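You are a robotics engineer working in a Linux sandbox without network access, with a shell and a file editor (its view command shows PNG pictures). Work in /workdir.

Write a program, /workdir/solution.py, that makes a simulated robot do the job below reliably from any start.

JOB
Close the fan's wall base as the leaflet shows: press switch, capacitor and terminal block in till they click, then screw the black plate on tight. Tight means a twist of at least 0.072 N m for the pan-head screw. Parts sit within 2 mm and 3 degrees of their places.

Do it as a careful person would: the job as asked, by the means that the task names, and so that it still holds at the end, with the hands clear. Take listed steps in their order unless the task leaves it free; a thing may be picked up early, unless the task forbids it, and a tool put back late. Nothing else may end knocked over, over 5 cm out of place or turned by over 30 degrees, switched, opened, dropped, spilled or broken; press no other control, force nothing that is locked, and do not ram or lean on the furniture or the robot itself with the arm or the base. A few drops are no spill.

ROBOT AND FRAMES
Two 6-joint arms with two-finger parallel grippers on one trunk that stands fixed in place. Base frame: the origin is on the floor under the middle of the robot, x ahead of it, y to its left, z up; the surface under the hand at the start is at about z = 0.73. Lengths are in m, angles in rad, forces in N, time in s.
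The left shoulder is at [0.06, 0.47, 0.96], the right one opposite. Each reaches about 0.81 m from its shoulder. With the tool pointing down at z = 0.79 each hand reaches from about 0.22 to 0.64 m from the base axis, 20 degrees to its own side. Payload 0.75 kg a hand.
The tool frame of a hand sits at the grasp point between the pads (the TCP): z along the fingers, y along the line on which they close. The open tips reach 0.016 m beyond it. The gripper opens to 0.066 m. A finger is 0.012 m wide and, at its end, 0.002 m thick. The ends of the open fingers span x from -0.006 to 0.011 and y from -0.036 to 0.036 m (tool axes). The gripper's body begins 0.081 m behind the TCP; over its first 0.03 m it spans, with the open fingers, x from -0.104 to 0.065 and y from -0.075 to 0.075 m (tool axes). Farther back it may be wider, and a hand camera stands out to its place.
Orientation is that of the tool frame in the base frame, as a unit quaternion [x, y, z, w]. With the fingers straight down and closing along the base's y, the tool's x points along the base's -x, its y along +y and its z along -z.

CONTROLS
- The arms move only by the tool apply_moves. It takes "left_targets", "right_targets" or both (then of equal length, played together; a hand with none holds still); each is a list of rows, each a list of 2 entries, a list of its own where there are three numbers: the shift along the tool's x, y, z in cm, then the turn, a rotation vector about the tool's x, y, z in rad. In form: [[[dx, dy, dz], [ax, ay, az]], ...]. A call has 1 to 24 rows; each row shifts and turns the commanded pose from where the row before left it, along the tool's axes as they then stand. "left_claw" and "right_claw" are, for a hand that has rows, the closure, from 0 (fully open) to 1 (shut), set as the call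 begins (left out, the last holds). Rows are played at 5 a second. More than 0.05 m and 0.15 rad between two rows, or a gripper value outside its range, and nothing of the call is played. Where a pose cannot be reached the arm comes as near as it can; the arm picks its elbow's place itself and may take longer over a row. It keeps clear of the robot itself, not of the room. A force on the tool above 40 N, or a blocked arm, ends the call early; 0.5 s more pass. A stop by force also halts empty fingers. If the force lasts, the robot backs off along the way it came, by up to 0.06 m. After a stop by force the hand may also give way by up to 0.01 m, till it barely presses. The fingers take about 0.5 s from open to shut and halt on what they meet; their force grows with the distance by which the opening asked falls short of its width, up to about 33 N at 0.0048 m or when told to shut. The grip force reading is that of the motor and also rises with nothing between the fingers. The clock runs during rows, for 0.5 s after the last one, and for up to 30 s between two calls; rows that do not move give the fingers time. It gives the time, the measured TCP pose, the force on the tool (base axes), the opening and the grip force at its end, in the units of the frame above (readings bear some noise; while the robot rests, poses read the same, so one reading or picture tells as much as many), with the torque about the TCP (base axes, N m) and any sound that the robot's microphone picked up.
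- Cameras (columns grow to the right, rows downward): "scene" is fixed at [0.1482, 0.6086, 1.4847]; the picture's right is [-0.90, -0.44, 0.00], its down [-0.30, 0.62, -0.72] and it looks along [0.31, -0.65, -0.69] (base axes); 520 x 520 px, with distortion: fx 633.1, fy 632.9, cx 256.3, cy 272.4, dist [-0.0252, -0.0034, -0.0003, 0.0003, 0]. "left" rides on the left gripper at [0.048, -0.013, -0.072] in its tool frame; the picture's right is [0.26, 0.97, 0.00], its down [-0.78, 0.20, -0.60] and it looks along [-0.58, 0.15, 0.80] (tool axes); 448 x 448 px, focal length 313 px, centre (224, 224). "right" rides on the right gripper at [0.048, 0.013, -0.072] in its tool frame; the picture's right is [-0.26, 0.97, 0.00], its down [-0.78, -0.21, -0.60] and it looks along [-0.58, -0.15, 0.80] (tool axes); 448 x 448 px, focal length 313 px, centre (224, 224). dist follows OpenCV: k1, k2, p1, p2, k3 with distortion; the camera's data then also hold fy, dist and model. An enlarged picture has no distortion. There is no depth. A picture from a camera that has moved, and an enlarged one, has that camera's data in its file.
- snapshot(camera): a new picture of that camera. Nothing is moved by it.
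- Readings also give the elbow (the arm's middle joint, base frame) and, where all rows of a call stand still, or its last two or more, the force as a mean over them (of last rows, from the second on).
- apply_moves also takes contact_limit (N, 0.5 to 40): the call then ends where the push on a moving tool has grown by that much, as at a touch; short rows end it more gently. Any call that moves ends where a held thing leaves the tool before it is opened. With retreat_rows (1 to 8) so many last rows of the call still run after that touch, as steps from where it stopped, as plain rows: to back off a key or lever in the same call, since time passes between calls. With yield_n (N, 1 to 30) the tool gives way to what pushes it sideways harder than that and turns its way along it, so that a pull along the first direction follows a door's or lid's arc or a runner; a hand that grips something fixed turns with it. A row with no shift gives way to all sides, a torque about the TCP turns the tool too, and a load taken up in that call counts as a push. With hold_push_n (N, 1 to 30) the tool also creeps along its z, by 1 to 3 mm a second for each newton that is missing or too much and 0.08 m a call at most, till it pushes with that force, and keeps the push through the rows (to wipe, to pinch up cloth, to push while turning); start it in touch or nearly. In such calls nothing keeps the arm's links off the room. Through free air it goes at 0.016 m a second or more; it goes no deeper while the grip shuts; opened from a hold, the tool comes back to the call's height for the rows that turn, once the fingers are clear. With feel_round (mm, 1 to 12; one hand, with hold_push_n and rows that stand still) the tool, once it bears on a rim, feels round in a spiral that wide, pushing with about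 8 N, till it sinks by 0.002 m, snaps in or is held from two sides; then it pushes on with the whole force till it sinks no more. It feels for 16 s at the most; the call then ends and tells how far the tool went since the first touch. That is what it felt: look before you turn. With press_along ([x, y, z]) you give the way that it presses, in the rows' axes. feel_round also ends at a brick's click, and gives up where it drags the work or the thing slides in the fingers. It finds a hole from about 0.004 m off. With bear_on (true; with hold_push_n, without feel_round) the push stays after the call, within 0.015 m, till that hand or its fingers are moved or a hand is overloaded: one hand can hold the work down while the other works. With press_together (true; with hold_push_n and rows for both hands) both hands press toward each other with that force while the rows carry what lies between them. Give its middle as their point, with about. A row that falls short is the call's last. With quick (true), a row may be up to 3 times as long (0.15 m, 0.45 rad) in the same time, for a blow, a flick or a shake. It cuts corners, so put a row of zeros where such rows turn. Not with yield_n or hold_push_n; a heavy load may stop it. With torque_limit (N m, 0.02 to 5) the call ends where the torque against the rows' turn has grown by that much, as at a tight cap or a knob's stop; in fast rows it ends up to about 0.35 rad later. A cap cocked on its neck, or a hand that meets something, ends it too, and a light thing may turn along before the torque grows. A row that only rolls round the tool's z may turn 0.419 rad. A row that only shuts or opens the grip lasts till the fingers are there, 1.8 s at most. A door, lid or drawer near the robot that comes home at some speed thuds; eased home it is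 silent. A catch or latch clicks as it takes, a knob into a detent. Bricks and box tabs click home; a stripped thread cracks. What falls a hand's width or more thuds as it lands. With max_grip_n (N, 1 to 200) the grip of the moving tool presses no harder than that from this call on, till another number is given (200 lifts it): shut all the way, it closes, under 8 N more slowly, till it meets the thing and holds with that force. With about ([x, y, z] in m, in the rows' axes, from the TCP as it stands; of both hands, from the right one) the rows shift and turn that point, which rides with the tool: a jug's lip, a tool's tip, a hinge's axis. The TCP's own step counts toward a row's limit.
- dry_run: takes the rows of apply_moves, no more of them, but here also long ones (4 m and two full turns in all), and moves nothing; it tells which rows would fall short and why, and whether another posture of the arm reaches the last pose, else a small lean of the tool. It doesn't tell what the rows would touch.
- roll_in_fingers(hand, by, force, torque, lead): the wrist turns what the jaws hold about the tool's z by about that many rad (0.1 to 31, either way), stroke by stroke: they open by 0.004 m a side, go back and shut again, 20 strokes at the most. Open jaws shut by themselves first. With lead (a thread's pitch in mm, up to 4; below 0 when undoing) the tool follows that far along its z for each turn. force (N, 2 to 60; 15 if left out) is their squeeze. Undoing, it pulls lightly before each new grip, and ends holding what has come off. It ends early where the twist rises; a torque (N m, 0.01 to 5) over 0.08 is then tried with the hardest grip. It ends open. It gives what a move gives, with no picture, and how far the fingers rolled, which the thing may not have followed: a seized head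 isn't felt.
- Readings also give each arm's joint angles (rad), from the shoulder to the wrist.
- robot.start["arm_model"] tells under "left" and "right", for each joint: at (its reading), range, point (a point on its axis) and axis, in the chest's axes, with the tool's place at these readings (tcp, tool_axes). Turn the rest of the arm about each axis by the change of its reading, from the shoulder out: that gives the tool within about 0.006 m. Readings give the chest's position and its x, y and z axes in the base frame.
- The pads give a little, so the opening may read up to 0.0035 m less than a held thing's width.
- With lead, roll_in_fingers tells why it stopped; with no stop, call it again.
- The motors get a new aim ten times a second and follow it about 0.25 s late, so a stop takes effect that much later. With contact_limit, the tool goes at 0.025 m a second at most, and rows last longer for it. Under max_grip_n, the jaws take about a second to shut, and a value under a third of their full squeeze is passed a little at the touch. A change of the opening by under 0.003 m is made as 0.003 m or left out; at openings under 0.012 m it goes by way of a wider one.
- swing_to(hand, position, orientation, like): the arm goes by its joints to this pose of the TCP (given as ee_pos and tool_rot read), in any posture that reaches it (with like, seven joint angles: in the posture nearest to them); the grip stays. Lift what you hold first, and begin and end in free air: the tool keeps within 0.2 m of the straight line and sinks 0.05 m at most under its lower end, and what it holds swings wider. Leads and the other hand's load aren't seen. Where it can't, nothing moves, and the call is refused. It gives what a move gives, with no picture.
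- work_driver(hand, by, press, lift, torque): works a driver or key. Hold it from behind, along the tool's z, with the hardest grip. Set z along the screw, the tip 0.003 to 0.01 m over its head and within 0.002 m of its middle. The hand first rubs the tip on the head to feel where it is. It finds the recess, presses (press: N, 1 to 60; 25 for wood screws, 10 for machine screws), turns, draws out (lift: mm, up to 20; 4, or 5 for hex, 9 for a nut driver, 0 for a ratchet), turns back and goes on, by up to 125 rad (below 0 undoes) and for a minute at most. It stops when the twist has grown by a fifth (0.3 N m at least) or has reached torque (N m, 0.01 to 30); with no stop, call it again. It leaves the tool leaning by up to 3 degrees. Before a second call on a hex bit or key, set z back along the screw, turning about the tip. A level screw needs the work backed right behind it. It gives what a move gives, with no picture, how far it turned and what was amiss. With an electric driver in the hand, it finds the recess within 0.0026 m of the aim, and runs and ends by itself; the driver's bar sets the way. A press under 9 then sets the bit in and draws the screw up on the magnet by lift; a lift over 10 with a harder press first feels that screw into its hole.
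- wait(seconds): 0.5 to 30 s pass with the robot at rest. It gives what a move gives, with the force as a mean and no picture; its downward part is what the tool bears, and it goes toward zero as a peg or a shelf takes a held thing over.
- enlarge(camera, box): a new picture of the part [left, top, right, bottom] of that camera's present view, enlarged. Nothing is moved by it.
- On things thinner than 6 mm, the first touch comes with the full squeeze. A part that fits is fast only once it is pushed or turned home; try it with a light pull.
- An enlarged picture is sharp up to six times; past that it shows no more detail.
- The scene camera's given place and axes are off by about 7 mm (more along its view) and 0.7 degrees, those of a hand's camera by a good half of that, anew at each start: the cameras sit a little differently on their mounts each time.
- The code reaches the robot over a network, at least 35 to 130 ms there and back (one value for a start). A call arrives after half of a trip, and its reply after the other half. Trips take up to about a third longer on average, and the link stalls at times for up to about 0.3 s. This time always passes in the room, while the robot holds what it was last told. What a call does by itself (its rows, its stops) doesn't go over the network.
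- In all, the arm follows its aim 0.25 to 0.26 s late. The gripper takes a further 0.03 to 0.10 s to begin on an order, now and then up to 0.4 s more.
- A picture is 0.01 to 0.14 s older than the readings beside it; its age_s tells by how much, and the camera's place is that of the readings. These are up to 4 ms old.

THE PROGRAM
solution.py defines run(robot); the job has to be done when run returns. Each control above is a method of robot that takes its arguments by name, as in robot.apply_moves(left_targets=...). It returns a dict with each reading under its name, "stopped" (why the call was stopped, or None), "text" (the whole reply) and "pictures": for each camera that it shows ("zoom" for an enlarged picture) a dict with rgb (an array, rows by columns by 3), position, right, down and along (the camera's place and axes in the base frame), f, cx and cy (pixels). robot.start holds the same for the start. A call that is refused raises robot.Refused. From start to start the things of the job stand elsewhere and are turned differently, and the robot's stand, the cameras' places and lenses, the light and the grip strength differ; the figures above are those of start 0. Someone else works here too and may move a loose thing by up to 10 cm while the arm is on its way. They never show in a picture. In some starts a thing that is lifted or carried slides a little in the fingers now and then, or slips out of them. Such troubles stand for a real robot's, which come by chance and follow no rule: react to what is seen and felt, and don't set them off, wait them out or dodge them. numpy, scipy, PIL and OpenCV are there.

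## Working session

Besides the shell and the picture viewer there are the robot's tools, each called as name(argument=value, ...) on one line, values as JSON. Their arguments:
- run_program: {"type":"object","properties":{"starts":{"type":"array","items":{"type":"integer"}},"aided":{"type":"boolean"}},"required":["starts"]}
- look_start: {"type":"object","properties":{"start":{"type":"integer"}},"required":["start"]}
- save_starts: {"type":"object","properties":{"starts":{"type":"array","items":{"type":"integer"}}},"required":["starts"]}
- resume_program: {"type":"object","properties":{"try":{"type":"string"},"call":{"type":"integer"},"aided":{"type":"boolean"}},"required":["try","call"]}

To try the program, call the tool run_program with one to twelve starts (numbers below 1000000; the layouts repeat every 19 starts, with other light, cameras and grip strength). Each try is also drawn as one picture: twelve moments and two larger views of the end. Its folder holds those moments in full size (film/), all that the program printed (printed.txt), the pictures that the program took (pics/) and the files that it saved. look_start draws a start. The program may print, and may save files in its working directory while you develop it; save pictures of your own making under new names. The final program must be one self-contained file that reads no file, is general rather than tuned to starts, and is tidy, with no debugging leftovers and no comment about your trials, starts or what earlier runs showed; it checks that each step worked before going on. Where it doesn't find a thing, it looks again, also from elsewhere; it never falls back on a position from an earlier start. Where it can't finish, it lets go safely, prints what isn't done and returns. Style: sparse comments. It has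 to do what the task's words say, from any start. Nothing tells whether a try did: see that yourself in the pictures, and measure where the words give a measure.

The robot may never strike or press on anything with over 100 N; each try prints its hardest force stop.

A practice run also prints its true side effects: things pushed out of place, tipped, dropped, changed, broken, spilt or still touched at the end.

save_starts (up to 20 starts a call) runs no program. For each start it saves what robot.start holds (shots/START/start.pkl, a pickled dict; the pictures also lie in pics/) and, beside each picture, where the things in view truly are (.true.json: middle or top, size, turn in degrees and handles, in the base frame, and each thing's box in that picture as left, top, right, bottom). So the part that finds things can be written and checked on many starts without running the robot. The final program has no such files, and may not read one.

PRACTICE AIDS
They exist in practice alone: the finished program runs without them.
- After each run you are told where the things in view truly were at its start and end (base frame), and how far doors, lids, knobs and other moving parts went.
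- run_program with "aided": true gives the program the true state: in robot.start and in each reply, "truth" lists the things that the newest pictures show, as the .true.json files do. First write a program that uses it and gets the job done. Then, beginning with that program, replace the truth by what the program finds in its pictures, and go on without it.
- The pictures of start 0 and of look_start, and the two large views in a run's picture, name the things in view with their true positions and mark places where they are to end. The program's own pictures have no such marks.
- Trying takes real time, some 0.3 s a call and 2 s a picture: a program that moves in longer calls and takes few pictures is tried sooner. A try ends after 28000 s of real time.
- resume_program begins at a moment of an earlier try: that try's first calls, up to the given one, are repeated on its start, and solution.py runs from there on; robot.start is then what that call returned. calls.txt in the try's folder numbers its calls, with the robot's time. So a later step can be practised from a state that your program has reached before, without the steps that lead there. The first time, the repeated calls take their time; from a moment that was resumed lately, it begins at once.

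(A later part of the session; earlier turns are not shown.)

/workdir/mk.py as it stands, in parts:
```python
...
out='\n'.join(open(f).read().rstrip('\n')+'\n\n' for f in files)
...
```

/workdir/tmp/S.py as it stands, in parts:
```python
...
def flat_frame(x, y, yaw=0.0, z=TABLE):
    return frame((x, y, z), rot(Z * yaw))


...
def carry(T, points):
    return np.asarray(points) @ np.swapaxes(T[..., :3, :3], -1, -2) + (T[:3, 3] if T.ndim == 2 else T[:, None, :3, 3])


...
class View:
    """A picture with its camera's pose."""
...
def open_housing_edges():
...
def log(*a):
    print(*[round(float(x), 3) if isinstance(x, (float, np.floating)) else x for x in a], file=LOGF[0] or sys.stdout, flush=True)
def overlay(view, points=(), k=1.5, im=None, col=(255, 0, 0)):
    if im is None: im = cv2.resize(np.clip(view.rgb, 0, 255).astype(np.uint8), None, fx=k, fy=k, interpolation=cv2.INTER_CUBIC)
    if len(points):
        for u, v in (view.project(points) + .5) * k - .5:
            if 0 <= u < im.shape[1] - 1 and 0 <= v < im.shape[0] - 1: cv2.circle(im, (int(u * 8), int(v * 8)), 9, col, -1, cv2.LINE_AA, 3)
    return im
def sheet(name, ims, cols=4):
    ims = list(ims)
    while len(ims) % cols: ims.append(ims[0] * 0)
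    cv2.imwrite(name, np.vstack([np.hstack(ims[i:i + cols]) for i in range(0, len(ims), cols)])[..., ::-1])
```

```bash
cd /workdir; cat lib/c_vision.py lib/d_things.py lib/e_world.py
```

```text
# Pictures

def sample(image, uv):
    flat = np.asarray(uv, np.float32).reshape(-1, 2)
    grid = np.vstack([flat, np.zeros((512 - len(flat) % 512, 2), np.float32)]).reshape(-1, 512, 2)
    values = cv2.remap(image, grid, None, cv2.INTER_LINEAR, borderMode=cv2.BORDER_REPLICATE)
    return values.reshape((-1,) + image.shape[2:])[:len(flat)].reshape(uv.shape[:-1] + image.shape[2:])


def blur(image, sigma):
    return cv2.GaussianBlur(image, (0, 0), sigma)


def finger_sections(gap, side):
    """Corners of a finger's cross-sections, from its tip to its root, in the tool's frame."""
    sections = ((15.4, -0.8, 9, 0, 2.4), (-25, -15.5, 17.2, 4, 19.8), (-42, -22, 21, 6, 27), (-50, -25, 27, 6.5, 29),
                (-58, -27, 28, 7, 30), (-81, -24, 22, 8, 32))
    return np.array([box((x0, x1), side * (np.array((y0, y1)) + gap / 2 / MM), (z,)) for z, x0, x1, y0, y1 in sections])


TONES = {
    "light": lambda r, g, b: np.log(b + 20),
    "dark": lambda r, g, b: -np.log(r + g + b + 45),
    "grey": lambda r, g, b: np.clip(np.log((b + 12) / (r + 12)), -0.45, -0.05) * 2.5,
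    "yellow": lambda r, g, b: np.log((r + g + 24) / (2 * b + 24)),
    "blue": lambda r, g, b: np.log((b + 12) / (r + 12)),
}


class View:
    """A picture with its camera's pose."""

    def __init__(self, picture, pose, white=1.0):
        self.rgb = picture["rgb"].astype(np.float32) / white
        self.size = len(self.rgb)
        self.f = picture["f"]
        self.centre = np.array([picture["cx"], picture["cy"]]) - 0.5
        self.pose = pose
        self.hidden = np.zeros(self.rgb.shape[:2], np.uint8)
        self.tones = {}

    def tone(self, name):
        if name not in self.tones:
            self.tones[name] = TONES[name](*cv2.split(blur(self.rgb, 0.8))).astype(np.float32)
        return self.tones[name]

    def local(self, points):
        return (points - self.pose[:3, 3]) @ self.pose[:3, :3]

    def project(self, points):
        v = self.local(points)
        return self.centre + self.f * v[..., :2] / np.maximum(v[..., 2:], 0.004)

    def scale(self, point):
        """Pixels per metre at a point."""
        return self.f / max(self.local(point)[2], 0.01)

    def rays(self, uv):
        v = (np.asarray(uv) - self.centre) / self.f
        return np.concatenate([v, np.ones(v.shape[:-1] + (1,))], -1) @ self.pose[:3, :3].T

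    def on_level(self, uv, z):
        rays = self.rays(uv)
        return self.pose[:3, 3] + rays * (z - self.pose[2, 3]) / np.minimum(rays[..., 2:], -1e-3)

    def mask(self, solids, grow=0):
        mask = np.zeros_like(self.hidden)
        for corners in solids:
            uv = np.clip(self.project(corners), -2e4, 2e4)
            cv2.fillConvexPoly(mask, cv2.convexHull(np.round(uv * 8).astype(np.int32)), 1, shift=3)
        if grow >= 1:
            mask = cv2.dilate(mask, cv2.getStructuringElement(cv2.MORPH_ELLIPSE, (2 * int(grow) + 1,) * 2))
        return mask

    def hide_fingers(self, tool, gap, margin):
        pieces = [carry(tool, s[i:i + 2].reshape(-1, 3))
                  for s in (finger_sections(gap, -1), finger_sections(gap, 1)) for i in range(4)]
        self.hidden = self.mask(pieces, 2 + min(margin * self.f / 0.09, 25))

    def shows(self, uv, border=1):
        inside = (uv.min(-1) >= border) & (uv.max(-1) < self.size - 1 - border)
        u = np.clip(uv, 0, self.size - 1).astype(int)
        return inside & (self.hidden[u[..., 1], u[..., 0]] == 0)

    def find_edges(self, points, tangents, tone, reach):
        """Where, across each edge, the tone rises most toward its left; with normals and strengths."""
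        uv = self.project(points)
        along = unit(self.project(points + 1e-4 * tangents) - uv)
        normal = np.c_[along[:, 1], -along[:, 0]]
        steps = np.linspace(-reach - 1, reach + 1, int(min(4 * reach, 40)) + 5)
        across = uv[:, None] + normal[:, None] * steps[:, None]
        profile = sum(sample(self.tone(tone), across + k * along[:, None]) for k in (-1.2, 0, 1.2)) / 3
        spacing = steps[1] - steps[0]
        rise, steps = (profile[:, 2:] - profile[:, :-2]) / (2 * spacing), steps[1:-1]
        peaks = (rise[:, 1:-1] >= rise[:, 2:]) & (rise[:, 1:-1] >= rise[:, :-2])
        k = np.argmax(peaks * rise[:, 1:-1] * np.exp(-0.5 * (steps[1:-1] / reach) ** 2), 1) + 1
        i = np.arange(len(k))
        a, b, c = rise[i, k - 1], rise[i, k], rise[i, k + 1]
        offset = steps[k] + spacing * np.clip(0.5 * (a - c) / np.minimum(a - 2 * b + c, -1e-9), -1, 1)
        found = uv + normal * offset[:, None]
        return found, normal, b * peaks[i, k - 1] * self.shows(found)


def fit(edges, views, T, spread, reaches, guess=None, floor=0.025):
    """Fit a model's pose to the edges in some views.

    edges(view, T) lists (tone, points and tangents in the model's frame); spread is the covariance of T, as a twist
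    in that frame; reaches are the search widths in m. Gives the pose, its information and the share of edges met.
    """
    first, prior = T, np.linalg.inv(spread)
    T = T if guess is None else guess
    information, share = np.zeros((6, 6)), 0.0
    for reach in reaches:
        matches, total = [], 0
        for view in views:
            for tone, E in edges(view, T):
                E = E[view.shows(view.project(carry(T, E[:, :3])), 3)]
                if len(E):
                    points = carry(T, E[:, :3])
                    pixels = max(1.5, reach * view.scale(points.mean(0)))
                    found, normal, strength = view.find_edges(points, E[:, 3:] @ T[:3, :3].T, tone, pixels)
                    ok = strength > floor
                    matches.append((view, E[ok, :3], found[ok], normal[ok], pixels))
                    total += len(E)
        if total < 8:
            return T, np.zeros((6, 6)), 0.0
        for _ in range(3):
            information, gradient, met = np.zeros((6, 6)), np.zeros(6), 0
            for view, P, found, normal, pixels in matches:
                v = view.local(carry(T, P))
                miss = ((view.centre + view.f * v[:, :2] / v[:, 2:] - found) * normal).sum(1)
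                pull = np.c_[normal, -(normal * v[:, :2]).sum(1) / v[:, 2]] * view.f / v[:, 2:]
                pull = pull @ view.pose[:3, :3].T @ T[:3, :3]
                J = np.c_[pull, np.cross(P, pull)]
                weight = 1 / (1 + (3 * miss / pixels) ** 2) ** 1.5 / (0.5 * pixels) ** 2
                information += J.T @ (J * weight[:, None])
                gradient += J.T @ (miss * weight)
                met += (abs(miss) < 0.6 * pixels).sum()
            T = T @ from_twist(-np.linalg.solve(information + prior, gradient + prior @ twist(inv(first) @ T)))
        share = met / total
    return T, information, share


def spread_of(shift, turn):
    return np.diag(np.r_[np.ones(3) * shift, np.ones(3) * turn] ** 2)


def finger_edges(gap):
    edges = []
    for side in (-1, 1):
        corners = np.array([(17.2, 19.7, -25), (9.2, 2.9, 14.2), (8.0, -0.1, 15.35), (0.2, -0.1, 15.4),
                            (-1.45, 0.1, 13.6), (-22.8, 6.13, -45)])
        corners = (corners + Y * gap / 2 / MM) * (1, side, 1)
        E = np.vstack([line(corners[0], corners[1], 24), line(corners[2], corners[3], 12), line(corners[4], corners[5], 36)])
        edges.append(E if side > 0 else reverse(E))
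    return np.vstack(edges)


def match_fingers(view, edges):
    """The shift of the tool under which its fingers' outline lies best on a view's edges."""
    tone = blur(view.tone("dark"), 1.5)
    steps = np.arange(-9, 9.1, 0.9) * MM
    shifts = np.array(list(itertools.product(steps, repeat=3)))
    uv = view.project(edges[::2, :3] + shifts[:, None])
    along = unit(view.project(edges[::2, :3] + 1e-4 * edges[::2, 3:]) - view.project(edges[::2, :3]))
    normal = 2 * np.c_[along[:, 1], -along[:, 0]]
    rise = np.clip(sample(tone, uv + normal) - sample(tone, uv - normal), -0.3, 0.3)
    return frame(shifts[np.argmax((rise * view.shows(uv)).sum(1))])


def silhouette(view, T, solids, spacing=5):
    """Outline edges of a union of convex solids, in the model's frame."""
    hulls = []
    for corners in solids:
        uv = view.project(carry(T, corners))
        order = cv2.convexHull(uv.astype(np.float32), clockwise=True, returnPoints=False)[:, 0]
        hulls.append((corners[order], uv[order]))
    edges = []
    for i, (corners, uv) in enumerate(hulls):
        run = np.r_[0, np.cumsum(norm(np.roll(uv, -1, 0) - uv))]
        at = np.arange(spacing / 2, min(run[-1], 4000), spacing)
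        k = np.searchsorted(run, at) - 1
        side = (np.roll(corners, -1, 0) - corners)[k]
        points = corners[k] + side * ((at - run[k]) / (run[k + 1] - run[k]))[:, None]
        seen, keep = view.project(carry(T, points)), np.ones(len(at), bool)
        for _, other in hulls[:i] + hulls[i + 1:]:
            along = unit(np.roll(other, -1, 0) - other)
            keep &= ((seen[:, None] - other) * np.c_[along[:, 1], -along[:, 0]]).sum(-1).min(1) < -1
        edges.append(np.c_[points, unit(side)][keep])
    return np.vstack(edges)


def overhead(view, centre, half, pitch):
    """Pixels of a view under a level square grid: rows run along y, columns along x."""
    steps = np.arange(-half, half + pitch / 2, pitch)
    points = np.stack(np.broadcast_arrays(steps[None], steps[:, None], 0.0), -1) + centre
    return points, view.project(points)


def match_level(view, solids, tone, poses, top, window, pitch=2 * MM):
    """Slide each pose level through a window; gives the one whose outline lies best on edges, and its score."""
    best, half, n = (0.0, poses[0]), window + 0.17, int(window / pitch)
    for z in {round(T[2, 3], 4) for T in poses}:
        centre = np.r_[poses[0][:2, 3], z + top]
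        points, uv = overhead(view, centre, half, pitch)
        image = blur(sample(view.tone(tone), uv), 1.2)
        seen = cv2.erode(view.shows(uv).astype(np.uint8), np.ones((5, 5)))
        slope = np.stack(np.gradient(image)[::-1], -1) * seen[..., None]
        slope /= norm(slope)[..., None] + 0.04
        for T in (T for T in poses if round(T[2, 3], 4) == z):
            E = silhouette(view, T, solids, 8 * MM * view.scale(centre))
            a, b = (view.on_level(view.project(carry(T, E[:, :3] + k * E[:, 3:])), centre[2]) for k in (0, MM))
            cells = np.clip(np.round((a - points[0, 0])[:, :2] / pitch), n, len(image) - n - 1).astype(int)
            inward = unit(np.cross(Z, b - a))[:, :2].astype(np.float32)
            score = sum(slope[v - n:v + n + 1, u - n:u + n + 1] @ w for (u, v), w in zip(cells, inward)) / len(E)
            v, u = np.unravel_index(score.argmax(), score.shape)
            if score.max() > best[0]:
                best = score.max(), moved(T, np.array([u - n, v - n, 0]) * pitch)
    return best[1], best[0]
# The things of the job. The housing's frame lies on the table under the middle of its rim, y toward the wide end.

RIM, BOSS_TOP, SEAT_FLOOR = 62, 57, 23.2
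BOSSES = ((-43, 92), (43, 92), (-22, -98), (22, -98))


def pear(inset, z, n=1):
    """Edges along the housing's outline, inset by some mm."""
    wide, narrow = np.array([0, 60.5, z]), np.array([0, -84.5, z])
    slant = np.arcsin(24 / 145)
    right, left, R, r = heading(-slant), heading(np.pi + slant), 68 - inset, 44 - inset
    return np.vstack([arc(wide, R, 30 * n, -slant, np.pi + slant), line(wide + R * left, narrow + r * left, 18 * n),
                      arc(narrow, r, 18 * n, np.pi + slant, 2 * np.pi - slant),
                      line(narrow + r * right, wide + R * right, 18 * n)])


SHELL = np.vstack([pear(0, RIM)[:, :3], pear(2, 19)[:, :3]])


def open_housing_edges():
    edges = [pear(0, RIM, 2)]
    for x, y in BOSSES:
        edges += [arc(np.array([x, y, BOSS_TOP]), 6.43, 16), reverse(arc(np.array([x, y, BOSS_TOP]), 4.1, 14))]
    for y, offset in ((60, 11.6), (5, 12.8), (-51, 15.4)):
        edges += [reverse(oblong(0, y + side * offset, SEAT_FLOOR, 3, 3, 3)) for side in (-1, 1)]
    return np.vstack(edges)


def find_shell(view, expected, spread, unsure):
    """A rough pose of the housing from its outline."""
    turns = np.arange(-2.5, 2.6, 0.25 if spread[5, 5] > 0.01 else 0.5) * min(np.sqrt(spread[5, 5]), 0.15)
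    lifts = np.arange(-2, 3) * min(np.sqrt(spread[2, 2]), 0.012)
    guess = expected
    for window in (min(3 * unsure + 0.01, 0.2), 0.012):
        poses = [flat_frame(*guess[:2, 3], yaw_of(expected) + a, TABLE + z) for a in turns for z in lifts]
        guess, _ = match_level(view, [SHELL], "grey", poses, RIM * MM, window)
    return fit(lambda v, T: [("grey", silhouette(v, T, [SHELL]))], [view], expected, spread, np.array([7, 5, 3]) * MM, guess)[0]
# What stands in the way

def hull_points(corners, spacing):
    """Points on the faces of a box."""
    low, high = corners.min(0), corners.max(0)
    grid = np.array(list(itertools.product(*(np.linspace(a, b, 2 + int((b - a) / spacing)) for a, b in zip(low, high)))))
    return grid[(np.isclose(grid, low) | np.isclose(grid, high)).any(1)]


def finger_points(gap):
    """Points on the fingers' ends, and on the rest of them."""
    ends, rest = [], []
    for side in (-1, 1):
        sections = finger_sections(gap, side)
        rings = np.concatenate([sections, (sections[:, [0, 1, 3, 2]] + sections[:, [1, 3, 2, 0]]) / 2], 1)
        ends += list(np.linspace(rings[0], rings[1], 12))
        rest += list(rings[1:]) + list((rings[1:-1] + rings[2:]) / 2)
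    return np.vstack(ends), np.vstack(rest)


GRIPPER = (box((-27, 20), (-75, 75), (-81, -112)), box((-104, -58), (-32, 32), (-90, -135)),
           box((40, 64), (-24, 24), (-70, -92)))
BODY = np.vstack([hull_points(corners, 0.016) for corners in GRIPPER])
BULK = np.vstack([*GRIPPER, box((4,), (-25, 25), (10, -35))])


class World:
    """A map of heights over the table."""

    ORIGIN, CELLS = np.array([0.0, -0.8]), (1600, 1000)

    def __init__(self):
        self.heights = np.full(self.CELLS, TABLE, np.float32)
        self.add(box((0, 185), (-600, 600), (855,)))
        self.finish()

    def copy(self):
        twin = World.__new__(World)
        twin.heights = self.heights.copy()
        return twin

    def cells(self, points):
        return (points[..., :2] - self.ORIGIN) / MM

    def add(self, corners, wall=0):
        """Raise the map to the top of a convex solid, or of a wall of some mm along its outline."""
        uv = self.cells(corners)
        low = np.clip(uv.min(0) - wall - 2, 0, None).astype(int)
        patch = self.heights[low[1]:max(int(uv[:, 1].max()) + wall + 3, 0), low[0]:max(int(uv[:, 0].max()) + wall + 3, 0)]
        if patch.size:
            mask, hull = np.zeros(patch.shape, np.uint8), cv2.convexHull(np.round((uv - low) * 8).astype(np.int32))
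            if wall:
                cv2.polylines(mask, [hull], True, 1, wall - 1, shift=3)
            else:
                cv2.fillConvexPoly(mask, hull, 1, shift=3)
            patch[mask > 0] = np.maximum(patch[mask > 0], corners[:, 2].max())

    def finish(self):
        self.near, self.wide = (cv2.dilate(self.heights, np.ones((n, n), np.uint8)) for n in (3, 13))
        return self

    def level(self, points, heights=None):
        uv = np.clip(self.cells(points) + 0.5, 0, np.array(self.CELLS[::-1]) - 1).astype(int)
        return (self.heights if heights is None else heights)[uv[..., 1], uv[..., 0]]

    def above(self, points, wide=False):
        return points[..., 2] - self.level(points, self.wide if wide else self.near)

    def room(self, tools, gap):
        """The height of the gripper over the map at these poses; its body counts as some mm lower."""
        ends, rest = finger_points(gap)
        return np.minimum(self.above(carry(tools, ends)).min(1),
                          self.above(carry(tools, np.vstack([rest, BODY])), True).min(1) - 4 * MM)

    def sees(self, view, points):
        """Which points the map leaves in a camera's sight."""
        sight = points[:, None] + unit(view.pose[:3, 3] - points)[:, None] * np.arange(3, 90, 2)[:, None] * MM
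        return (sight[..., 2] > self.level(sight) - 0.5 * MM).all(1)
```

```bash
cd /workdir; cat lib/f_rig.py lib/z_dev.py tmp/x1.py mk.py
```

```text
# The robot: moving, looking, and calibrating both arms on the housing

ARM_SPREAD = np.r_[0.025, 0.02, 0.03, 0.05, 0.035, 0.07, 0, 0.001, 0.001, 0.004, 0.004, 0.01,
                   np.full(3, 0.2 * MM), np.full(3, 0.002), 1.5 * MM]
JITTER = np.repeat([0.4 * MM, 0.0015, 0.1 * MM, 0.005], 3) * np.r_[np.ones(11), 0.2]
HOUSING, BOARD = 0, 1


class Shot:
    """The pictures that a hand's camera takes from one place."""

    def __init__(self, robot, arm):
        self.robot, self.arm, self.q, self.gap = robot, arm, arm.q.copy(), arm.gap
        self.tool = arm.pose()
        self.views = []

    def add(self, picture):
        view = View(picture, self.tool @ self.arm.lens(), self.arm.white)
        view.hide_fingers(self.tool, self.gap, 0.7 * MM)
        self.views.append(view)
        return view

    def whole(self):
        return self.add(self.robot.snapshot(camera=self.arm.side)["pictures"][self.arm.side])

    def zoom(self, point, radius):
        v = carry(inv(self.tool @ self.arm.lens()), point)
        f = self.robot.start["pictures"][self.arm.side]["f"] / max(v[2], 0.02)
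        half = int(np.clip(radius * f, 38, 224))
        left, top = (int(c) for c in np.clip(224 + f * v[:2] - half, 0, 448 - 2 * half))
        reply = self.robot.enlarge(camera=self.arm.side, box=[left, top, left + 2 * half, top + 2 * half])
        return self.add(reply["pictures"]["zoom"])

    def place(self, tool):
        self.tool = tool
        for view in self.views:
            view.pose = tool @ self.arm.lens()


class Rig:
    def __init__(self, robot):
        self.robot = robot
        self.left, self.right = self.arms = Arm("left", robot.start), Arm("right", robot.start)
        self.places = np.array([(0.5, -0.1, 0.0)] * 2)
        self.doubt = np.diag(np.r_[ARM_SPREAD, ARM_SPREAD, np.zeros(6)] ** 2)
        self.unsettle(0.1, 0.2, MM)
        self.world = World()
        self.heard = ""

    @property
    def housing(self):
        return flat_frame(*self.places[HOUSING])

    @property
    def board(self):
        return flat_frame(*self.places[BOARD])

    def other(self, arm):
        return self.right if arm is self.left else self.left

    def take(self, reply):
        for arm in self.arms:
            arm.read(reply)
        self.heard += reply["text"]
        return reply

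    def swing(self, arm, command):
        T = arm.chain(command)[2]
        self.take(self.robot.swing_to(hand=arm.side, position=T[:3, 3].tolist(), like=np.insert(command, 2, 0).tolist(),
                                      orientation=Rotation.from_matrix(T[:3, :3]).as_quat().tolist()))
        arm.command = command

    def play(self, paths, gap=None, rest=0, **options):
        """Run the arms' commands through lists of joint vectors, all of one length."""
        rows = {arm: [] for arm in paths}
        for commands in zip(*paths.values()):
            steps = [twist(inv(arm.chain(arm.command)[2]) @ arm.chain(c)[2]) for arm, c in zip(paths, commands)]
            n = 1 + int(max(max(norm(s[:3]) / 0.04, norm(s[3:]) / 0.12) for s in steps))
            for arm, command in zip(paths, commands):
                poses = [arm.chain(c)[2] for c in np.linspace(arm.command, command, n + 1)]
                rows[arm] += [(twist(inv(a) @ b).reshape(2, 3) * [[100], [1]]).tolist() for a, b in zip(poses, poses[1:])]
                arm.command = command
        for arm in paths:
            rows[arm] += [[[0, 0, 0], [0, 0, 0]]] * rest
            if gap is not None:
                options[arm.side + "_claw"] = float(np.clip(1 - gap / WIDEST, 0, 1))
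        for i in range(0, len(rows[arm]), 24):
            reply = self.take(self.robot.apply_moves(**{a.side + "_targets": r[i:i + 24] for a, r in rows.items()}, **options))
            if reply["stopped"]:
                for arm in paths:
                    self.swing(arm, arm.aim(arm.q, np.zeros(6)))
                raise Trouble(f"a move was stopped: {reply['stopped']}")
        return reply

    @staticmethod
    def commands(arm, course):
        """Commands that lead an arm along a course of readings, and the way each joint goes last."""
        commands, way, mark = [], np.zeros(6), arm.q.copy()
        for q in course:
            going = abs(q - mark) > 0.0008
            way, mark = np.where(going, np.sign(q - mark), way), np.where(going, q, mark)
            commands.append(np.where(way != 0, arm.aim(q, way), arm.command))
        return commands, way

    def follow(self, arm, course, free=True, **options):
        commands, way = self.commands(arm, course)
        reply = self.play({arm: commands}, **options)
        if free:
            arm.learn(course[-1], way)
        return reply

    def glide(self, arm, T, pace=20 * MM, **options):
        """Move the tool straight to a pose, at a pace per row."""
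        here = arm.pose()
        step = twist(inv(here) @ T)
        n = 1 + int(max(norm(step[:3]) / pace, norm(step[3:]) / 0.1))
        return self.follow(arm, [arm.joints(blend(here, T, (i + 1) / n)) for i in range(n)], **options)

    def settle(self, arm, T, within=0.6 * MM, tries=6):
        """Correct the joints till the fingertips rest where they should."""
        for _ in range(tries):
            if norm(carry(arm.pose(), TIP) - carry(T, TIP)) < within:
                break
            self.follow(arm, [arm.joints(T)])

    def jaws(self, arm, gap, **options):
        return self.play({arm: [arm.command]}, gap=gap, rest=2, **options)

    def find_lens(self, arm, shots):
        """Place a hand's camera on its gripper by the outline of the fingers."""
        views = [View(picture, arm.mount) for picture, _ in shots]
        edges = {view: [("dark", finger_edges(gap))] for view, (_, gap) in zip(views, shots)}
        guess = match_fingers(views[0], edges[views[0]][0][1])
        T, _, share = fit(lambda view, _: edges[view], views, np.eye(4), spread_of(3 * MM, 0.007),
                          np.array([2, 1.5, 1, 0.6, 0.4, 0.3]) * MM, guess)
        log("lens", arm.side, twist(T) * 1000, share)  # dbg
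        if share > 0.55:
            arm.mount = inv(T) @ arm.mount
        return share > 0.55

    def register(self, shot, edges, which=HOUSING):
        """Fit the housing or the board in a shot, and correct its place and the arm's model. Tells if it was seen."""
        arm, n = shot.arm, len(self.doubt)
        own = np.r_[np.arange(19) + 19 * self.arms.index(arm), np.arange(3) + 38 + 3 * which, n:n + 12]
        doubt = np.diag(np.r_[np.zeros(n), JITTER ** 2])
        doubt[:n, :n] = self.doubt
        middle = frame(Z * (0.05 if which == HOUSING else 0.015))

        def tool(dx):
            return arm.pose(shot.q, arm.errors + dx[:19]) @ from_twist(dx[22:28])

        def sighted(dx):
            thing = flat_frame(*(self.places[which] + dx[19:22])) @ middle @ from_twist(dx[28:]) @ inv(middle)
            return inv(tool(dx) @ arm.lens(arm.errors + dx[:19])) @ thing

        def slope(dx):
            J, base = np.zeros((6, n + 12)), inv(sighted(dx))
            J[:, own] = np.array([twist(base @ sighted(dx + d)) for d in np.eye(len(own)) * 1e-4]).T / 1e-4
            return J

        change = np.zeros(n + 12)
        shot.place(tool(change[own]))
        J = slope(change[own])
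        expected, spread = flat_frame(*self.places[which]), J @ doubt @ J.T
        unsure = np.sqrt(np.trace(spread[:2, :2]) + 0.01 * spread[5, 5])
        guess = find_shell(shot.views[0], expected, spread, unsure) if which == HOUSING and unsure > 4 * MM else None
        reaches = [r * MM for r in (7, 5, 4, 3, 2.5, 2, 1.5, 1, 0.7, 0.5) if r * MM < 3 * unsure + MM]
        T, information, share = fit(edges, shot.views, expected, spread, reaches, guess)
        seen = inv(shot.views[0].pose) @ T
        for _ in range(3):
            J = slope(change[own])
            spread = J @ doubt @ J.T
            surprise = twist(inv(sighted(change[own])) @ seen) + J @ change
            gain = doubt @ J.T @ np.linalg.inv(spread)
            change = gain @ surprise
        odd = np.sqrt(surprise @ np.linalg.solve(spread, surprise))
        log("register", arm.side, which, "unsure %.1f share %.2f odd %.1f" % (unsure / MM, share, odd), "jitter", change[n:] * 1000)  # dbg
        if share < 0.5 or odd > 7:
            return False
        left_over = np.linalg.inv(np.linalg.inv(spread) + information)
        self.doubt = (doubt - gain @ (spread - left_over) @ gain.T)[:n, :n]
        self.places += change[38:n].reshape(2, 3)
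        for k, each in enumerate(self.arms):
            each.errors = each.errors + change[19 * k:19 * k + 19]
        shot.place(arm.pose(shot.q) @ from_twist(change[n:n + 6]))
        return True

    def unsettle(self, shift, turn, play=0.0):
        """Allow for the board having slid with the housing, and for the housing's play in its cradle."""
        self.doubt[38:, 38:] += np.kron(np.ones((2, 2)), np.diag([shift, shift, turn]) ** 2)
        self.doubt[38:41, 38:41] += np.diag([play, play, play / 0.1]) ** 2

    def clearance(self, arm, q):
        """The room between an arm at these readings and all else."""
        other = self.other(arm)
        T = arm.pose(q)
        own, others = (np.vstack([a.limbs(j), carry(a.pose(j), BULK)]) for a, j in ((arm, q), (other, other.q)))
        room = [self.world.room(T[None], arm.gap)[0], self.world.above(own[:LIMB_POINTS], True).min() - 0.04,
                norm(own[:, None] - others).min() - 0.07]
        if arm.held is not None:
            room.append(self.world.above(carry(T, arm.held), True).min())
        return min(room)

    def route(self, arm, goal):
        """A course of readings to a goal, raised at the shoulder where it has to be."""
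        n = 5 + int(abs(goal - arm.q).max() / 0.1)
        share = np.arange(1, n + 1) / n
        ends = self.clearance(arm, arm.q), self.clearance(arm, goal)
        needed = np.minimum(0.025, np.minimum(ends[0] + 0.04 * share, ends[1] + 0.04 * (1 - share)) - 2 * MM)
        direct = arm.q + share[:, None] * (goal - arm.q)
        for rise in (0, 0.08, 0.16, 0.3, 0.5):
            lift = rise * np.eye(6)[1]
            if all(self.clearance(arm, q - lift) >= need for q, need in zip(direct, needed)):
                return list(direct) if rise == 0 else [arm.q - lift, *(direct - lift), goal - lift / 2, goal]
        raise Trouble(f"the {arm.side} arm finds no free way")

    def travel(self, arm, T, **options):
        self.follow(arm, self.route(arm, arm.joints(T)), **options)

    def park(self, arm):
        self.travel(arm, frame((0.34, -0.4 * arm.sign, 0.99), leaning(0.25 * arm.sign, 0)))

    def vantage(self, arm, target, distance, side=(0, 0, 1), roll=None, avoid=(), pixel=(215, 190)):
        """A tool pose from which the camera sees a target from about the given side, and not along earlier sights."""
        sights = np.array([-Z] + [heading(a) * np.sin(b) - Z * np.cos(b)
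                                  for b in np.arange(10, 71, 10) * DEG for a in np.arange(0, 360, 20) * DEG])
        rolls = np.arange(0, 360, 15) * DEG
        sights, rolls = np.repeat(sights, len(rolls), 0), np.tile(rolls, len(sights))
        right = unit(np.cross(sights, np.c_[np.cos(rolls), np.sin(rolls), 0 * rolls]))
        T = np.tile(np.eye(4), (len(sights), 1, 1))
        T[:, :3, :3] = np.stack([right, np.cross(sights, right), sights], -1)
        T[:, :3, 3] = target - distance * sights
        T = T @ from_twist(np.array([0, 0, 0, pixel[1] - 224, 224 - pixel[0], 0]) / 313) @ inv(arm.lens())
        slack, q = arm.slack(T), arm.solve(T)
        cost = angle(-sights, np.array(side, float)) + 0.05 * np.nan_to_num(abs(q - arm.q).sum(1)) - np.minimum(slack, 0.25)
        if roll is not None:
            cost += 0.5 * abs(wrap(rolls - roll))
        for sight in avoid:
            cost += 2 * np.maximum(0, 0.6 - angle(sights, sight))
        for k in np.argsort(cost + 100 * (slack < 0.08))[:400]:
            if slack[k] >= 0.08 and self.clearance(arm, q[k] - arm.errors[:6]) > 0.02:
                return T[k]
        raise Trouble(f"the {arm.side} camera cannot be brought to look")

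    def look(self, arm, target, distance, **wishes):
        self.travel(arm, self.vantage(arm, target, distance, **wishes), gap=None if arm.held is not None else WIDEST, rest=2)
        return Shot(self.robot, arm)
import os, pickle, sys, time
np.set_printoptions(suppress=True, linewidth=200, precision=2)
LOGF = [None]
def log(*a):
    print(*[round(float(x), 3) if isinstance(x, (float, np.floating)) else x for x in a], file=LOGF[0] or sys.stdout, flush=True)
def overlay(view, points=(), k=1.5, im=None, col=(255, 0, 0)):
    if im is None: im = cv2.resize(np.clip(view.rgb, 0, 255).astype(np.uint8), None, fx=k, fy=k, interpolation=cv2.INTER_CUBIC)
    if len(points):
        for u, v in (view.project(points) + .5) * k - .5:
            if 0 <= u < im.shape[1] - 1 and 0 <= v < im.shape[0] - 1: cv2.circle(im, (int(u * 8), int(v * 8)), 9, col, -1, cv2.LINE_AA, 3)
    return im
def sheet(name, ims, cols=4):
    ims = list(ims)
    while len(ims) % cols: ims.append(ims[0] * 0)
    cv2.imwrite(name, np.vstack([np.hstack(ims[i:i + cols]) for i in range(0, len(ims), cols)])[..., ::-1])
def run(robot):
    LOGF[0]=open('out.txt','w'); rig=Rig(robot); L=[]; E=open_housing_edges()
    def edges(v,T): return [('light',E)]
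    def keep(s,tag):
        L.append(dict(tag=tag,side=s.arm.side,q=s.q,gap=s.gap,tool=s.tool,views=[dict(rgb=v.rgb.astype(np.uint8),f=v.f,cx=v.centre[0]+.5,cy=v.centre[1]+.5,pose=v.pose) for v in s.views],places=rig.places.copy(),mount=s.arm.mount,errors=s.arm.errors))
    for a in rig.arms:
        rig.find_lens(a,[(robot.start['pictures'][a.side],a.gap)])
        rig.swing(a,a.joints(frame((0.34, -0.4 * a.sign, 0.99), leaning(0.25 * a.sign, 0))))
    rig.world.add(box((380,640),(-400,200),(795,))); rig.world.finish()
    for a in (rig.right,rig.left):
        for d,side,roll in ((.33,(0,0,1),None),(.27,(0,0,1),a.sign*1.57),(.24,(-.5,0,1),0),(.24,(0,-.5*a.sign,1),-a.sign*1.57),(.22,(-.5,-.5*a.sign,1),3.14),(.2,(0,0,1),None)):
            s=rig.look(a,carry(rig.housing,(0,0,.05)),d,side=side,roll=roll); s.whole(); s.zoom(carry(rig.housing,(0,0,.05)),.09)
            log(a.q, s.tool[:3,3], 'sight',s.views[0].pose[:3,2]); rig.register(s,edges); keep(s,'cal')
        log(rig.places,a.errors*1000,a.trim*1000)
        if a is rig.right:
            for y in (-.22,-.33):
                for side in ((0,0,1),(-.6,0,1)):
                    P=carry(rig.housing,(0,y,.015)); s=rig.look(a,P,.24,side=side); s.whole(); s.zoom(P,.08); keep(s,'plate')
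        else:
            for x,y in ((0,.17),(.04,.2),(0,.28),(-.04,.34)):
                for side in ((0,0,1),(-.7,0,1),(0,.7,1)):
                    P=carry(rig.housing,(x,y,.015)); s=rig.look(a,P,.2,side=side); s.whole(); s.zoom(P,.06); keep(s,'parts')
        rig.park(a)
    pickle.dump(L,open('log.pkl','wb'))
    a=rig.left; T=frame((.38,.08,.87),leaning(-1,.15)); rig.travel(a,T); S=[]
    for j in (0,1,2,3,4,5):
        e=np.eye(6)[j]; rig.play({a:[a.command+e*.03]})
        for i in range(16):
            r=rig.play({a:[a.command+e*.0004]}); S.append((j,a.command.copy(),a.q.copy(),r['left_joint angles'],r['left_ee_pos'],r['left_tool_rot']))
    pickle.dump(S,open('ramp.pkl','wb'))
"""mk.py [--final] [extra files]: concatenates lib/[a-y]_*.py (+extras) into solution.py (or OUT=...)"""
import sys,glob,re,os
args=sys.argv[1:]; final='--final' in args; args=[a for a in args if a!='--final']
files=sorted(glob.glob('/workdir/lib/[a-y]_*.py'))+([] if final else ['/workdir/lib/z_dev.py'])+args
out='\n'.join(open(f).read().rstrip('\n')+'\n\n' for f in files)
if final: out=''.join(l for l in out.splitlines(True) if not l.rstrip().endswith('# dbg'))
open(os.environ.get('OUT','/workdir/solution.py'),'w').write(out.rstrip('\n')+'\n')
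```

View /workdir/start0/pics/000_scene.png

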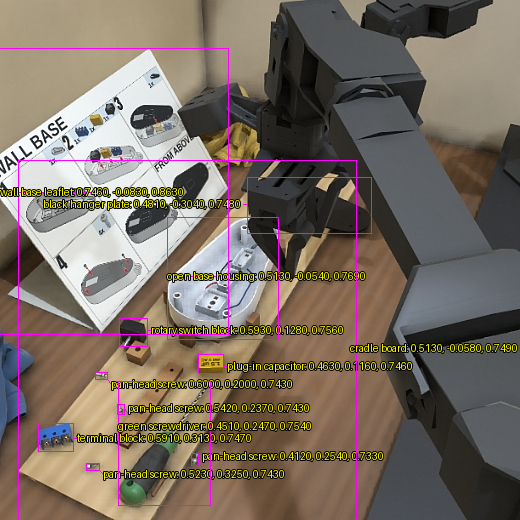

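```bash
cd /workdir; ls runs runs/010_start12 runs/010_start12/pics | head -120; cat runs/010_start12/out.txt | head -60; ls tmp
```

```text
runs:
002_start0
003_start0
004_start0
005_start0
006_start1
006_start7
007_start1
008_start12
009_start1
009_start12
009_start2
010_start12

runs/010_start12:
calls.txt
film
film.png
log.pkl
out.txt
pics
printed.txt
ramp.pkl
solution.py

runs/010_start12/pics:
000_left.json
000_left.png
000_right.json
000_right.png
000_scene.json
000_scene.png
005_right.json
005_right.png
006_zoom.json
006_zoom.png
008_right.json
008_right.png
009_zoom.json
009_zoom.png
017_right.json
017_right.png
018_zoom.json
018_zoom.png
021_right.json
021_right.png
022_zoom.json
022_zoom.png
025_right.json
025_right.png
026_zoom.json
026_zoom.png
029_right.json
029_right.png
030_zoom.json
030_zoom.png
032_right.json
032_right.png
033_zoom.json
033_zoom.png
036_right.json
036_right.png
037_zoom.json
037_zoom.png
039_right.json
039_right.png
040_zoom.json
040_zoom.png
043_right.json
043_right.png
044_zoom.json
044_zoom.png
049_left.json
049_left.png
050_zoom.json
050_zoom.png
052_left.json
052_left.png
053_zoom.json
053_zoom.png
061_left.json
061_left.png
062_zoom.json
062_zoom.png
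066_left.json
066_left.png
067_zoom.json
067_zoom.png
070_left.json
070_left.png
071_zoom.json
071_zoom.png
074_left.json
074_left.png
075_zoom.json
075_zoom.png
077_left.json
077_left.png
078_zoom.json
078_zoom.png
081_left.json
081_left.png
082_zoom.json
082_zoom.png
084_left.json
084_left.png
085_zoom.json
085_zoom.png
088_left.json
088_left.png
089_zoom.json
089_zoom.png
091_left.json
091_left.png
092_zoom.json
092_zoom.png
095_left.json
095_left.png
096_zoom.json
096_zoom.png
lens left [-0.13 -2.29  0.38  3.74 -3.69  0.38] 0.953
lens right [ 3.4   3.09 -1.6  -3.75  0.49 -4.05] 0.919
[0.55 0.58 0.93 0.44 1.34 1.8 ] [ 0.5  -0.1   1.02] sight [ 0.03 -0.11 -0.99]
register right 0 unsure 147.6 share 0.71 odd 2.6 jitter [ 0.01  0.   -0.02  0.1  -0.11  0.03  0.    0.   -0.    1.74 -0.88 -0.  ]
[0.59 0.78 0.77 0.4  1.1  2.01] [ 0.55 -0.07  0.97] sight [ 0.01 -0.11 -0.99]
register right 0 unsure 6.6 share 0.76 odd 6.0 jitter [-0.16 -0.42 -0.64  1.17 -0.8  -1.27  0.03  0.03 -0.02 -0.45 10.29 -0.61]
[ 1.07  0.66  1.44 -1.24  0.91 -1.52] [ 0.45 -0.04  0.91] sight [ 0.4  -0.03 -0.91]
register right 0 unsure 4.8 share 0.69 odd 4.3 jitter [ 0.03  0.04 -0.55 -0.39 -0.48  0.27  0.03  0.   -0.02  0.04  1.61  0.26]
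[ 0.69  0.77  0.87 -0.12  1.27 -1.28] [ 0.5  -0.09  0.92] sight [ 0.03  0.58 -0.82]
register right 0 unsure 1.4 share 0.67 odd 3.4 jitter [-0.41  0.24 -0.32  0.16 -1.13 -1.22  0.03 -0.02 -0.01 -0.64  4.8  -0.39]
[0.58 0.82 0.89 0.45 1.26 0.3 ] [ 0.47 -0.06  0.9 ] sight [ 0.48  0.33 -0.82]
register right 0 unsure 1.1 share 0.69 odd 2.6 jitter [-0.11  0.11 -0.36 -0.09 -0.28 -1.89 -0.01  0.   -0.02 -2.17  5.06 -0.76]
[0.57 0.93 0.71 0.49 1.1  1.86] [ 0.52 -0.02  0.9 ] sight [ 0.03 -0.1  -0.99]
register right 0 unsure 1.0 share 0.75 odd 2.8 jitter [-0.64 -0.15  0.02 -0.39 -0.79 -0.21 -0.    0.03  0.02 -2.75  6.1   0.07]
[[ 0.52 -0.02  0.06]
 [ 0.52 -0.02  0.06]] [ 73.65   8.16  11.83 -44.13  60.76 -25.82   0.    -1.09   0.25  -1.06  -0.52  -2.1    0.25   0.19   0.07  -3.33   2.01   0.09   0.98] [[ 0.    0.    0.    0.    0.    0.  ]
 [-0.71 -0.26 -3.42 -3.76 -1.51  3.37]
 [-0.04 -2.31 -2.76  1.78  9.02 -1.64]]
[0.68 0.67 0.85 0.46 1.16 1.87] [0.49 0.02 1.02] sight [ 0.11 -0.   -0.99]
register left 0 unsure 37.9 share 0.69 odd 3.8 jitter [-0.01  0.04 -0.02  0.05 -0.03 -0.06  0.   -0.   -0.    0.79  1.43 -0.04]
[0.69 0.86 0.7  0.49 1.06 1.72] [ 0.51 -0.01  0.96] sight [ 0.1  -0.01 -0.99]
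register left 0 unsure 1.5 share 0.68 odd 5.5 jitter [ 0.14  0.75 -0.29 -0.87 -0.91 -1.56  0.05 -0.02 -0.01 -5.05  5.41 -0.53]
[ 1.14  0.88  1.04 -1.13  0.97 -1.84] [ 0.46 -0.04  0.9 ] sight [ 0.4  -0.02 -0.92]
register left 0 unsure 4.1 share 0.43 odd 8.5 jitter [-0.19 -0.13 -0.95  0.47 -0.57  0.01  0.05 -0.02 -0.02  0.57  6.06 -0.09]
[ 0.86  0.76  1.01 -0.28  1.03 -0.99] [0.49 0.04 0.9 ] sight [ 0.32 -0.64 -0.69]
register left 0 unsure 3.0 share 0.07 odd 0.9 jitter [-0.04  0.    0.13  0.08  0.22  0.2  -0.    0.    0.01 -2.65 -0.01  0.05]
[0.7  0.83 0.94 0.43 1.05 0.19] [0.48 0.02 0.89] sight [ 0.59 -0.36 -0.72]
register left 0 unsure 1.5 share 0.43 odd 4.7 jitter [-0.09  0.58  0.52 -0.72  1.39 -0.12 -0.01 -0.02  0.04 -1.32 -9.25  0.36]
[0.69 0.89 0.88 0.54 0.77 1.88] [ 0.53 -0.02  0.89] sight [ 0.04 -0.06 -1.  ]
register left 0 unsure 1.4 share 0.09 odd 1.9 jitter [-0.1  -0.27  0.33  0.09  0.08  0.57 -0.02  0.01  0.02 -1.31 -0.54  0.21]
[[ 0.54 -0.04  0.01]
 [ 0.54 -0.04  0.01]] [  8.17   4.49 -21.9  -27.28  57.19 129.56   0.     0.35  -0.03   0.02   0.92   0.99   0.01   0.01  -0.04  -0.05   0.23  -0.04   0.79] [[ 0.    0.    0.    0.    0.    0.  ]
 [ 1.38 -0.12 -4.2  -2.28  0.16  4.72]
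 [-2.03 -0.51 -0.33  3.93  8.11  0.06]]
S.py
a.png
a5.py
a5b.py
b.png
ba.pkl
ba.py
cal.py
e1.py
e2.py
e3.py
e4.py
e5.py
e6.py
f1.py
f2.py
f3.py
f4.py
lst.py
m_left_0.png
m_left_1.png
m_left_2.png
m_left_3.png
m_right_0.png
m_right_1.png
m_right_2.png
m_right_3.png
m_scene_0.png
m_scene_1.png
m_scene_2.png
m_scene_3.png
mont.py
t1.py
t2.py
t3.py
t4.py
v1.py
v2.py
v3.py
x1.py
```

```bash
cd /workdir; cat > tmp/t5.py <<'E'
import sys; sys.path.insert(0,'tmp')
from S import *
L=pickle.load(open('runs/010_start12/log.pkl','rb')); E=open_housing_edges()
ims=[]
for d in L:
    if d['tag']!='cal': continue
    for p in d['views'][1:]:
        v=View(p,p['pose']); ims.append(overlay(v,carry(flat_frame(*d['places'][0]),E[:,:3]),k=1))
sheet('tmp/out.png',ims,4)
E
OUT=tmp/S.py python mk.py; python tmp/t5.py; cat runs/010_start12/printed.txt | head; python - <<'E'
import json
for t in json.load(open('/workdir/shots/12/pics/000_left.true.json')) if True else []: print(t)
E
```

```text
time_s
things
```

View /workdir/tmp/out.png

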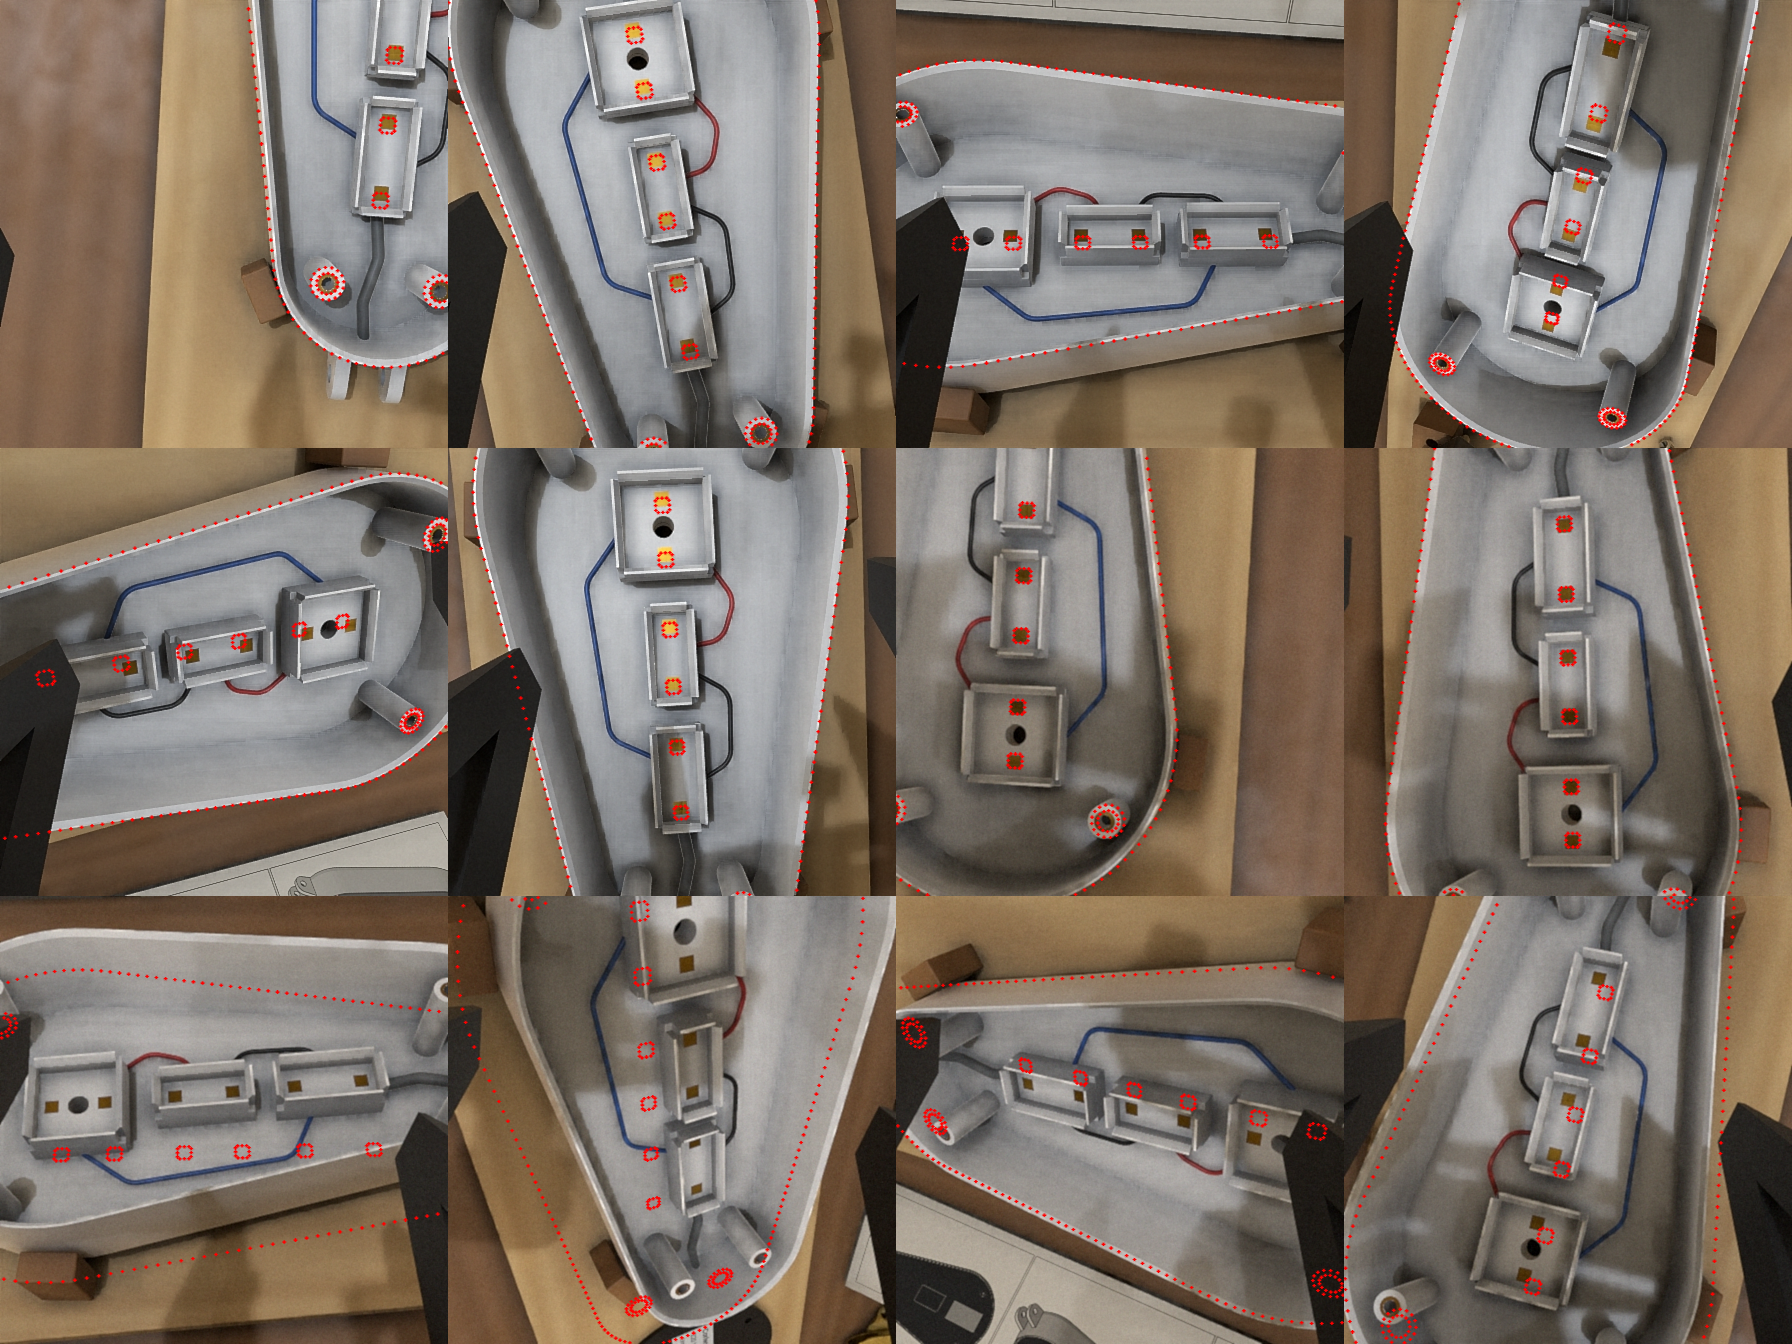

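```bash
cd /workdir; python - <<'E'
import json,glob
for s in range(19):
    D={}
    for f in glob.glob(f'shots/{s}/pics/*.true.json'):
        for t in json.load(open(f))['things']: D.setdefault(t['name'],t)
    if s==0: print(D.keys()); print(D['open base housing'])
    print(s,*[(k[:8],[round(x*1000) for x in D[k]['size']],round(D[k]['centre'][2]*1000)) for k in ('open base housing','black hanger plate','cradle board') if k in D])
E
```

```text
dict_keys(['black hanger plate', 'rotary switch block', 'plug-in capacitor', 'terminal block', 'pan-head screw', 'open base housing', 'cradle board', 'green screwdriver', 'wall base leaflet'])
{'name': 'open base housing', 'centre': [0.513, -0.054, 0.769], 'size': [0.278, 0.136, 0.045], 'yaw': -90.0, 'tilt': 0, 'foot_top_z': [0.747, 0.792], 'box': [167, 217, 278, 339]}
0 ('open bas', [278, 136, 45], 769) ('black ha', [250, 129, 18], 748) ('cradle b', [860, 190, 39], 749)
1 ('open bas', [278, 136, 45], 769) ('black ha', [250, 129, 18], 748) ('cradle b', [860, 190, 39], 749)
2 ('open bas', [278, 136, 45], 769) ('black ha', [250, 129, 18], 748) ('cradle b', [860, 190, 39], 749)
3 ('open bas', [278, 136, 45], 769) ('black ha', [250, 129, 18], 748) ('cradle b', [860, 190, 39], 749)
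4 ('open bas', [278, 136, 45], 769) ('black ha', [250, 129, 18], 748) ('cradle b', [860, 190, 39], 749)
5 ('open bas', [278, 136, 45], 769) ('black ha', [250, 129, 18], 748) ('cradle b', [860, 190, 39], 749)
6 ('open bas', [278, 136, 45], 769) ('black ha', [250, 129, 18], 748) ('cradle b', [860, 190, 39], 749)
7 ('open bas', [278, 136, 45], 769) ('black ha', [250, 129, 18], 748) ('cradle b', [860, 190, 39], 749)
8 ('open bas', [278, 136, 45], 769) ('black ha', [250, 129, 18], 748) ('cradle b', [860, 190, 39], 749)
9 ('open bas', [278, 136, 45], 769) ('black ha', [250, 129, 18], 748) ('cradle b', [860, 190, 39], 749)
10 ('open bas', [278, 136, 45], 769) ('black ha', [250, 129, 18], 748) ('cradle b', [860, 190, 39], 749)
11 ('open bas', [278, 136, 45], 769) ('black ha', [250, 129, 18], 748) ('cradle b', [860, 190, 39], 749)
12 ('open bas', [278, 136, 45], 769) ('black ha', [250, 129, 18], 748) ('cradle b', [860, 190, 39], 749)
13 ('open bas', [278, 136, 45], 769) ('black ha', [250, 129, 18], 748) ('cradle b', [860, 190, 39], 749)
14 ('open bas', [278, 136, 45], 769) ('black ha', [250, 129, 18], 748) ('cradle b', [860, 190, 39], 749)
15 ('open bas', [278, 136, 45], 769) ('black ha', [250, 129, 18], 748) ('cradle b', [860, 190, 39], 749)
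16 ('open bas', [278, 136, 45], 769) ('black ha', [250, 129, 18], 748) ('cradle b', [860, 190, 39], 749)
17 ('open bas', [278, 136, 45], 769) ('black ha', [250, 129, 18], 748) ('cradle b', [860, 190, 39], 749)
18 ('open bas', [278, 136, 45], 769) ('black ha', [250, 129, 18], 748) ('cradle b', [860, 190, 39], 749)
```

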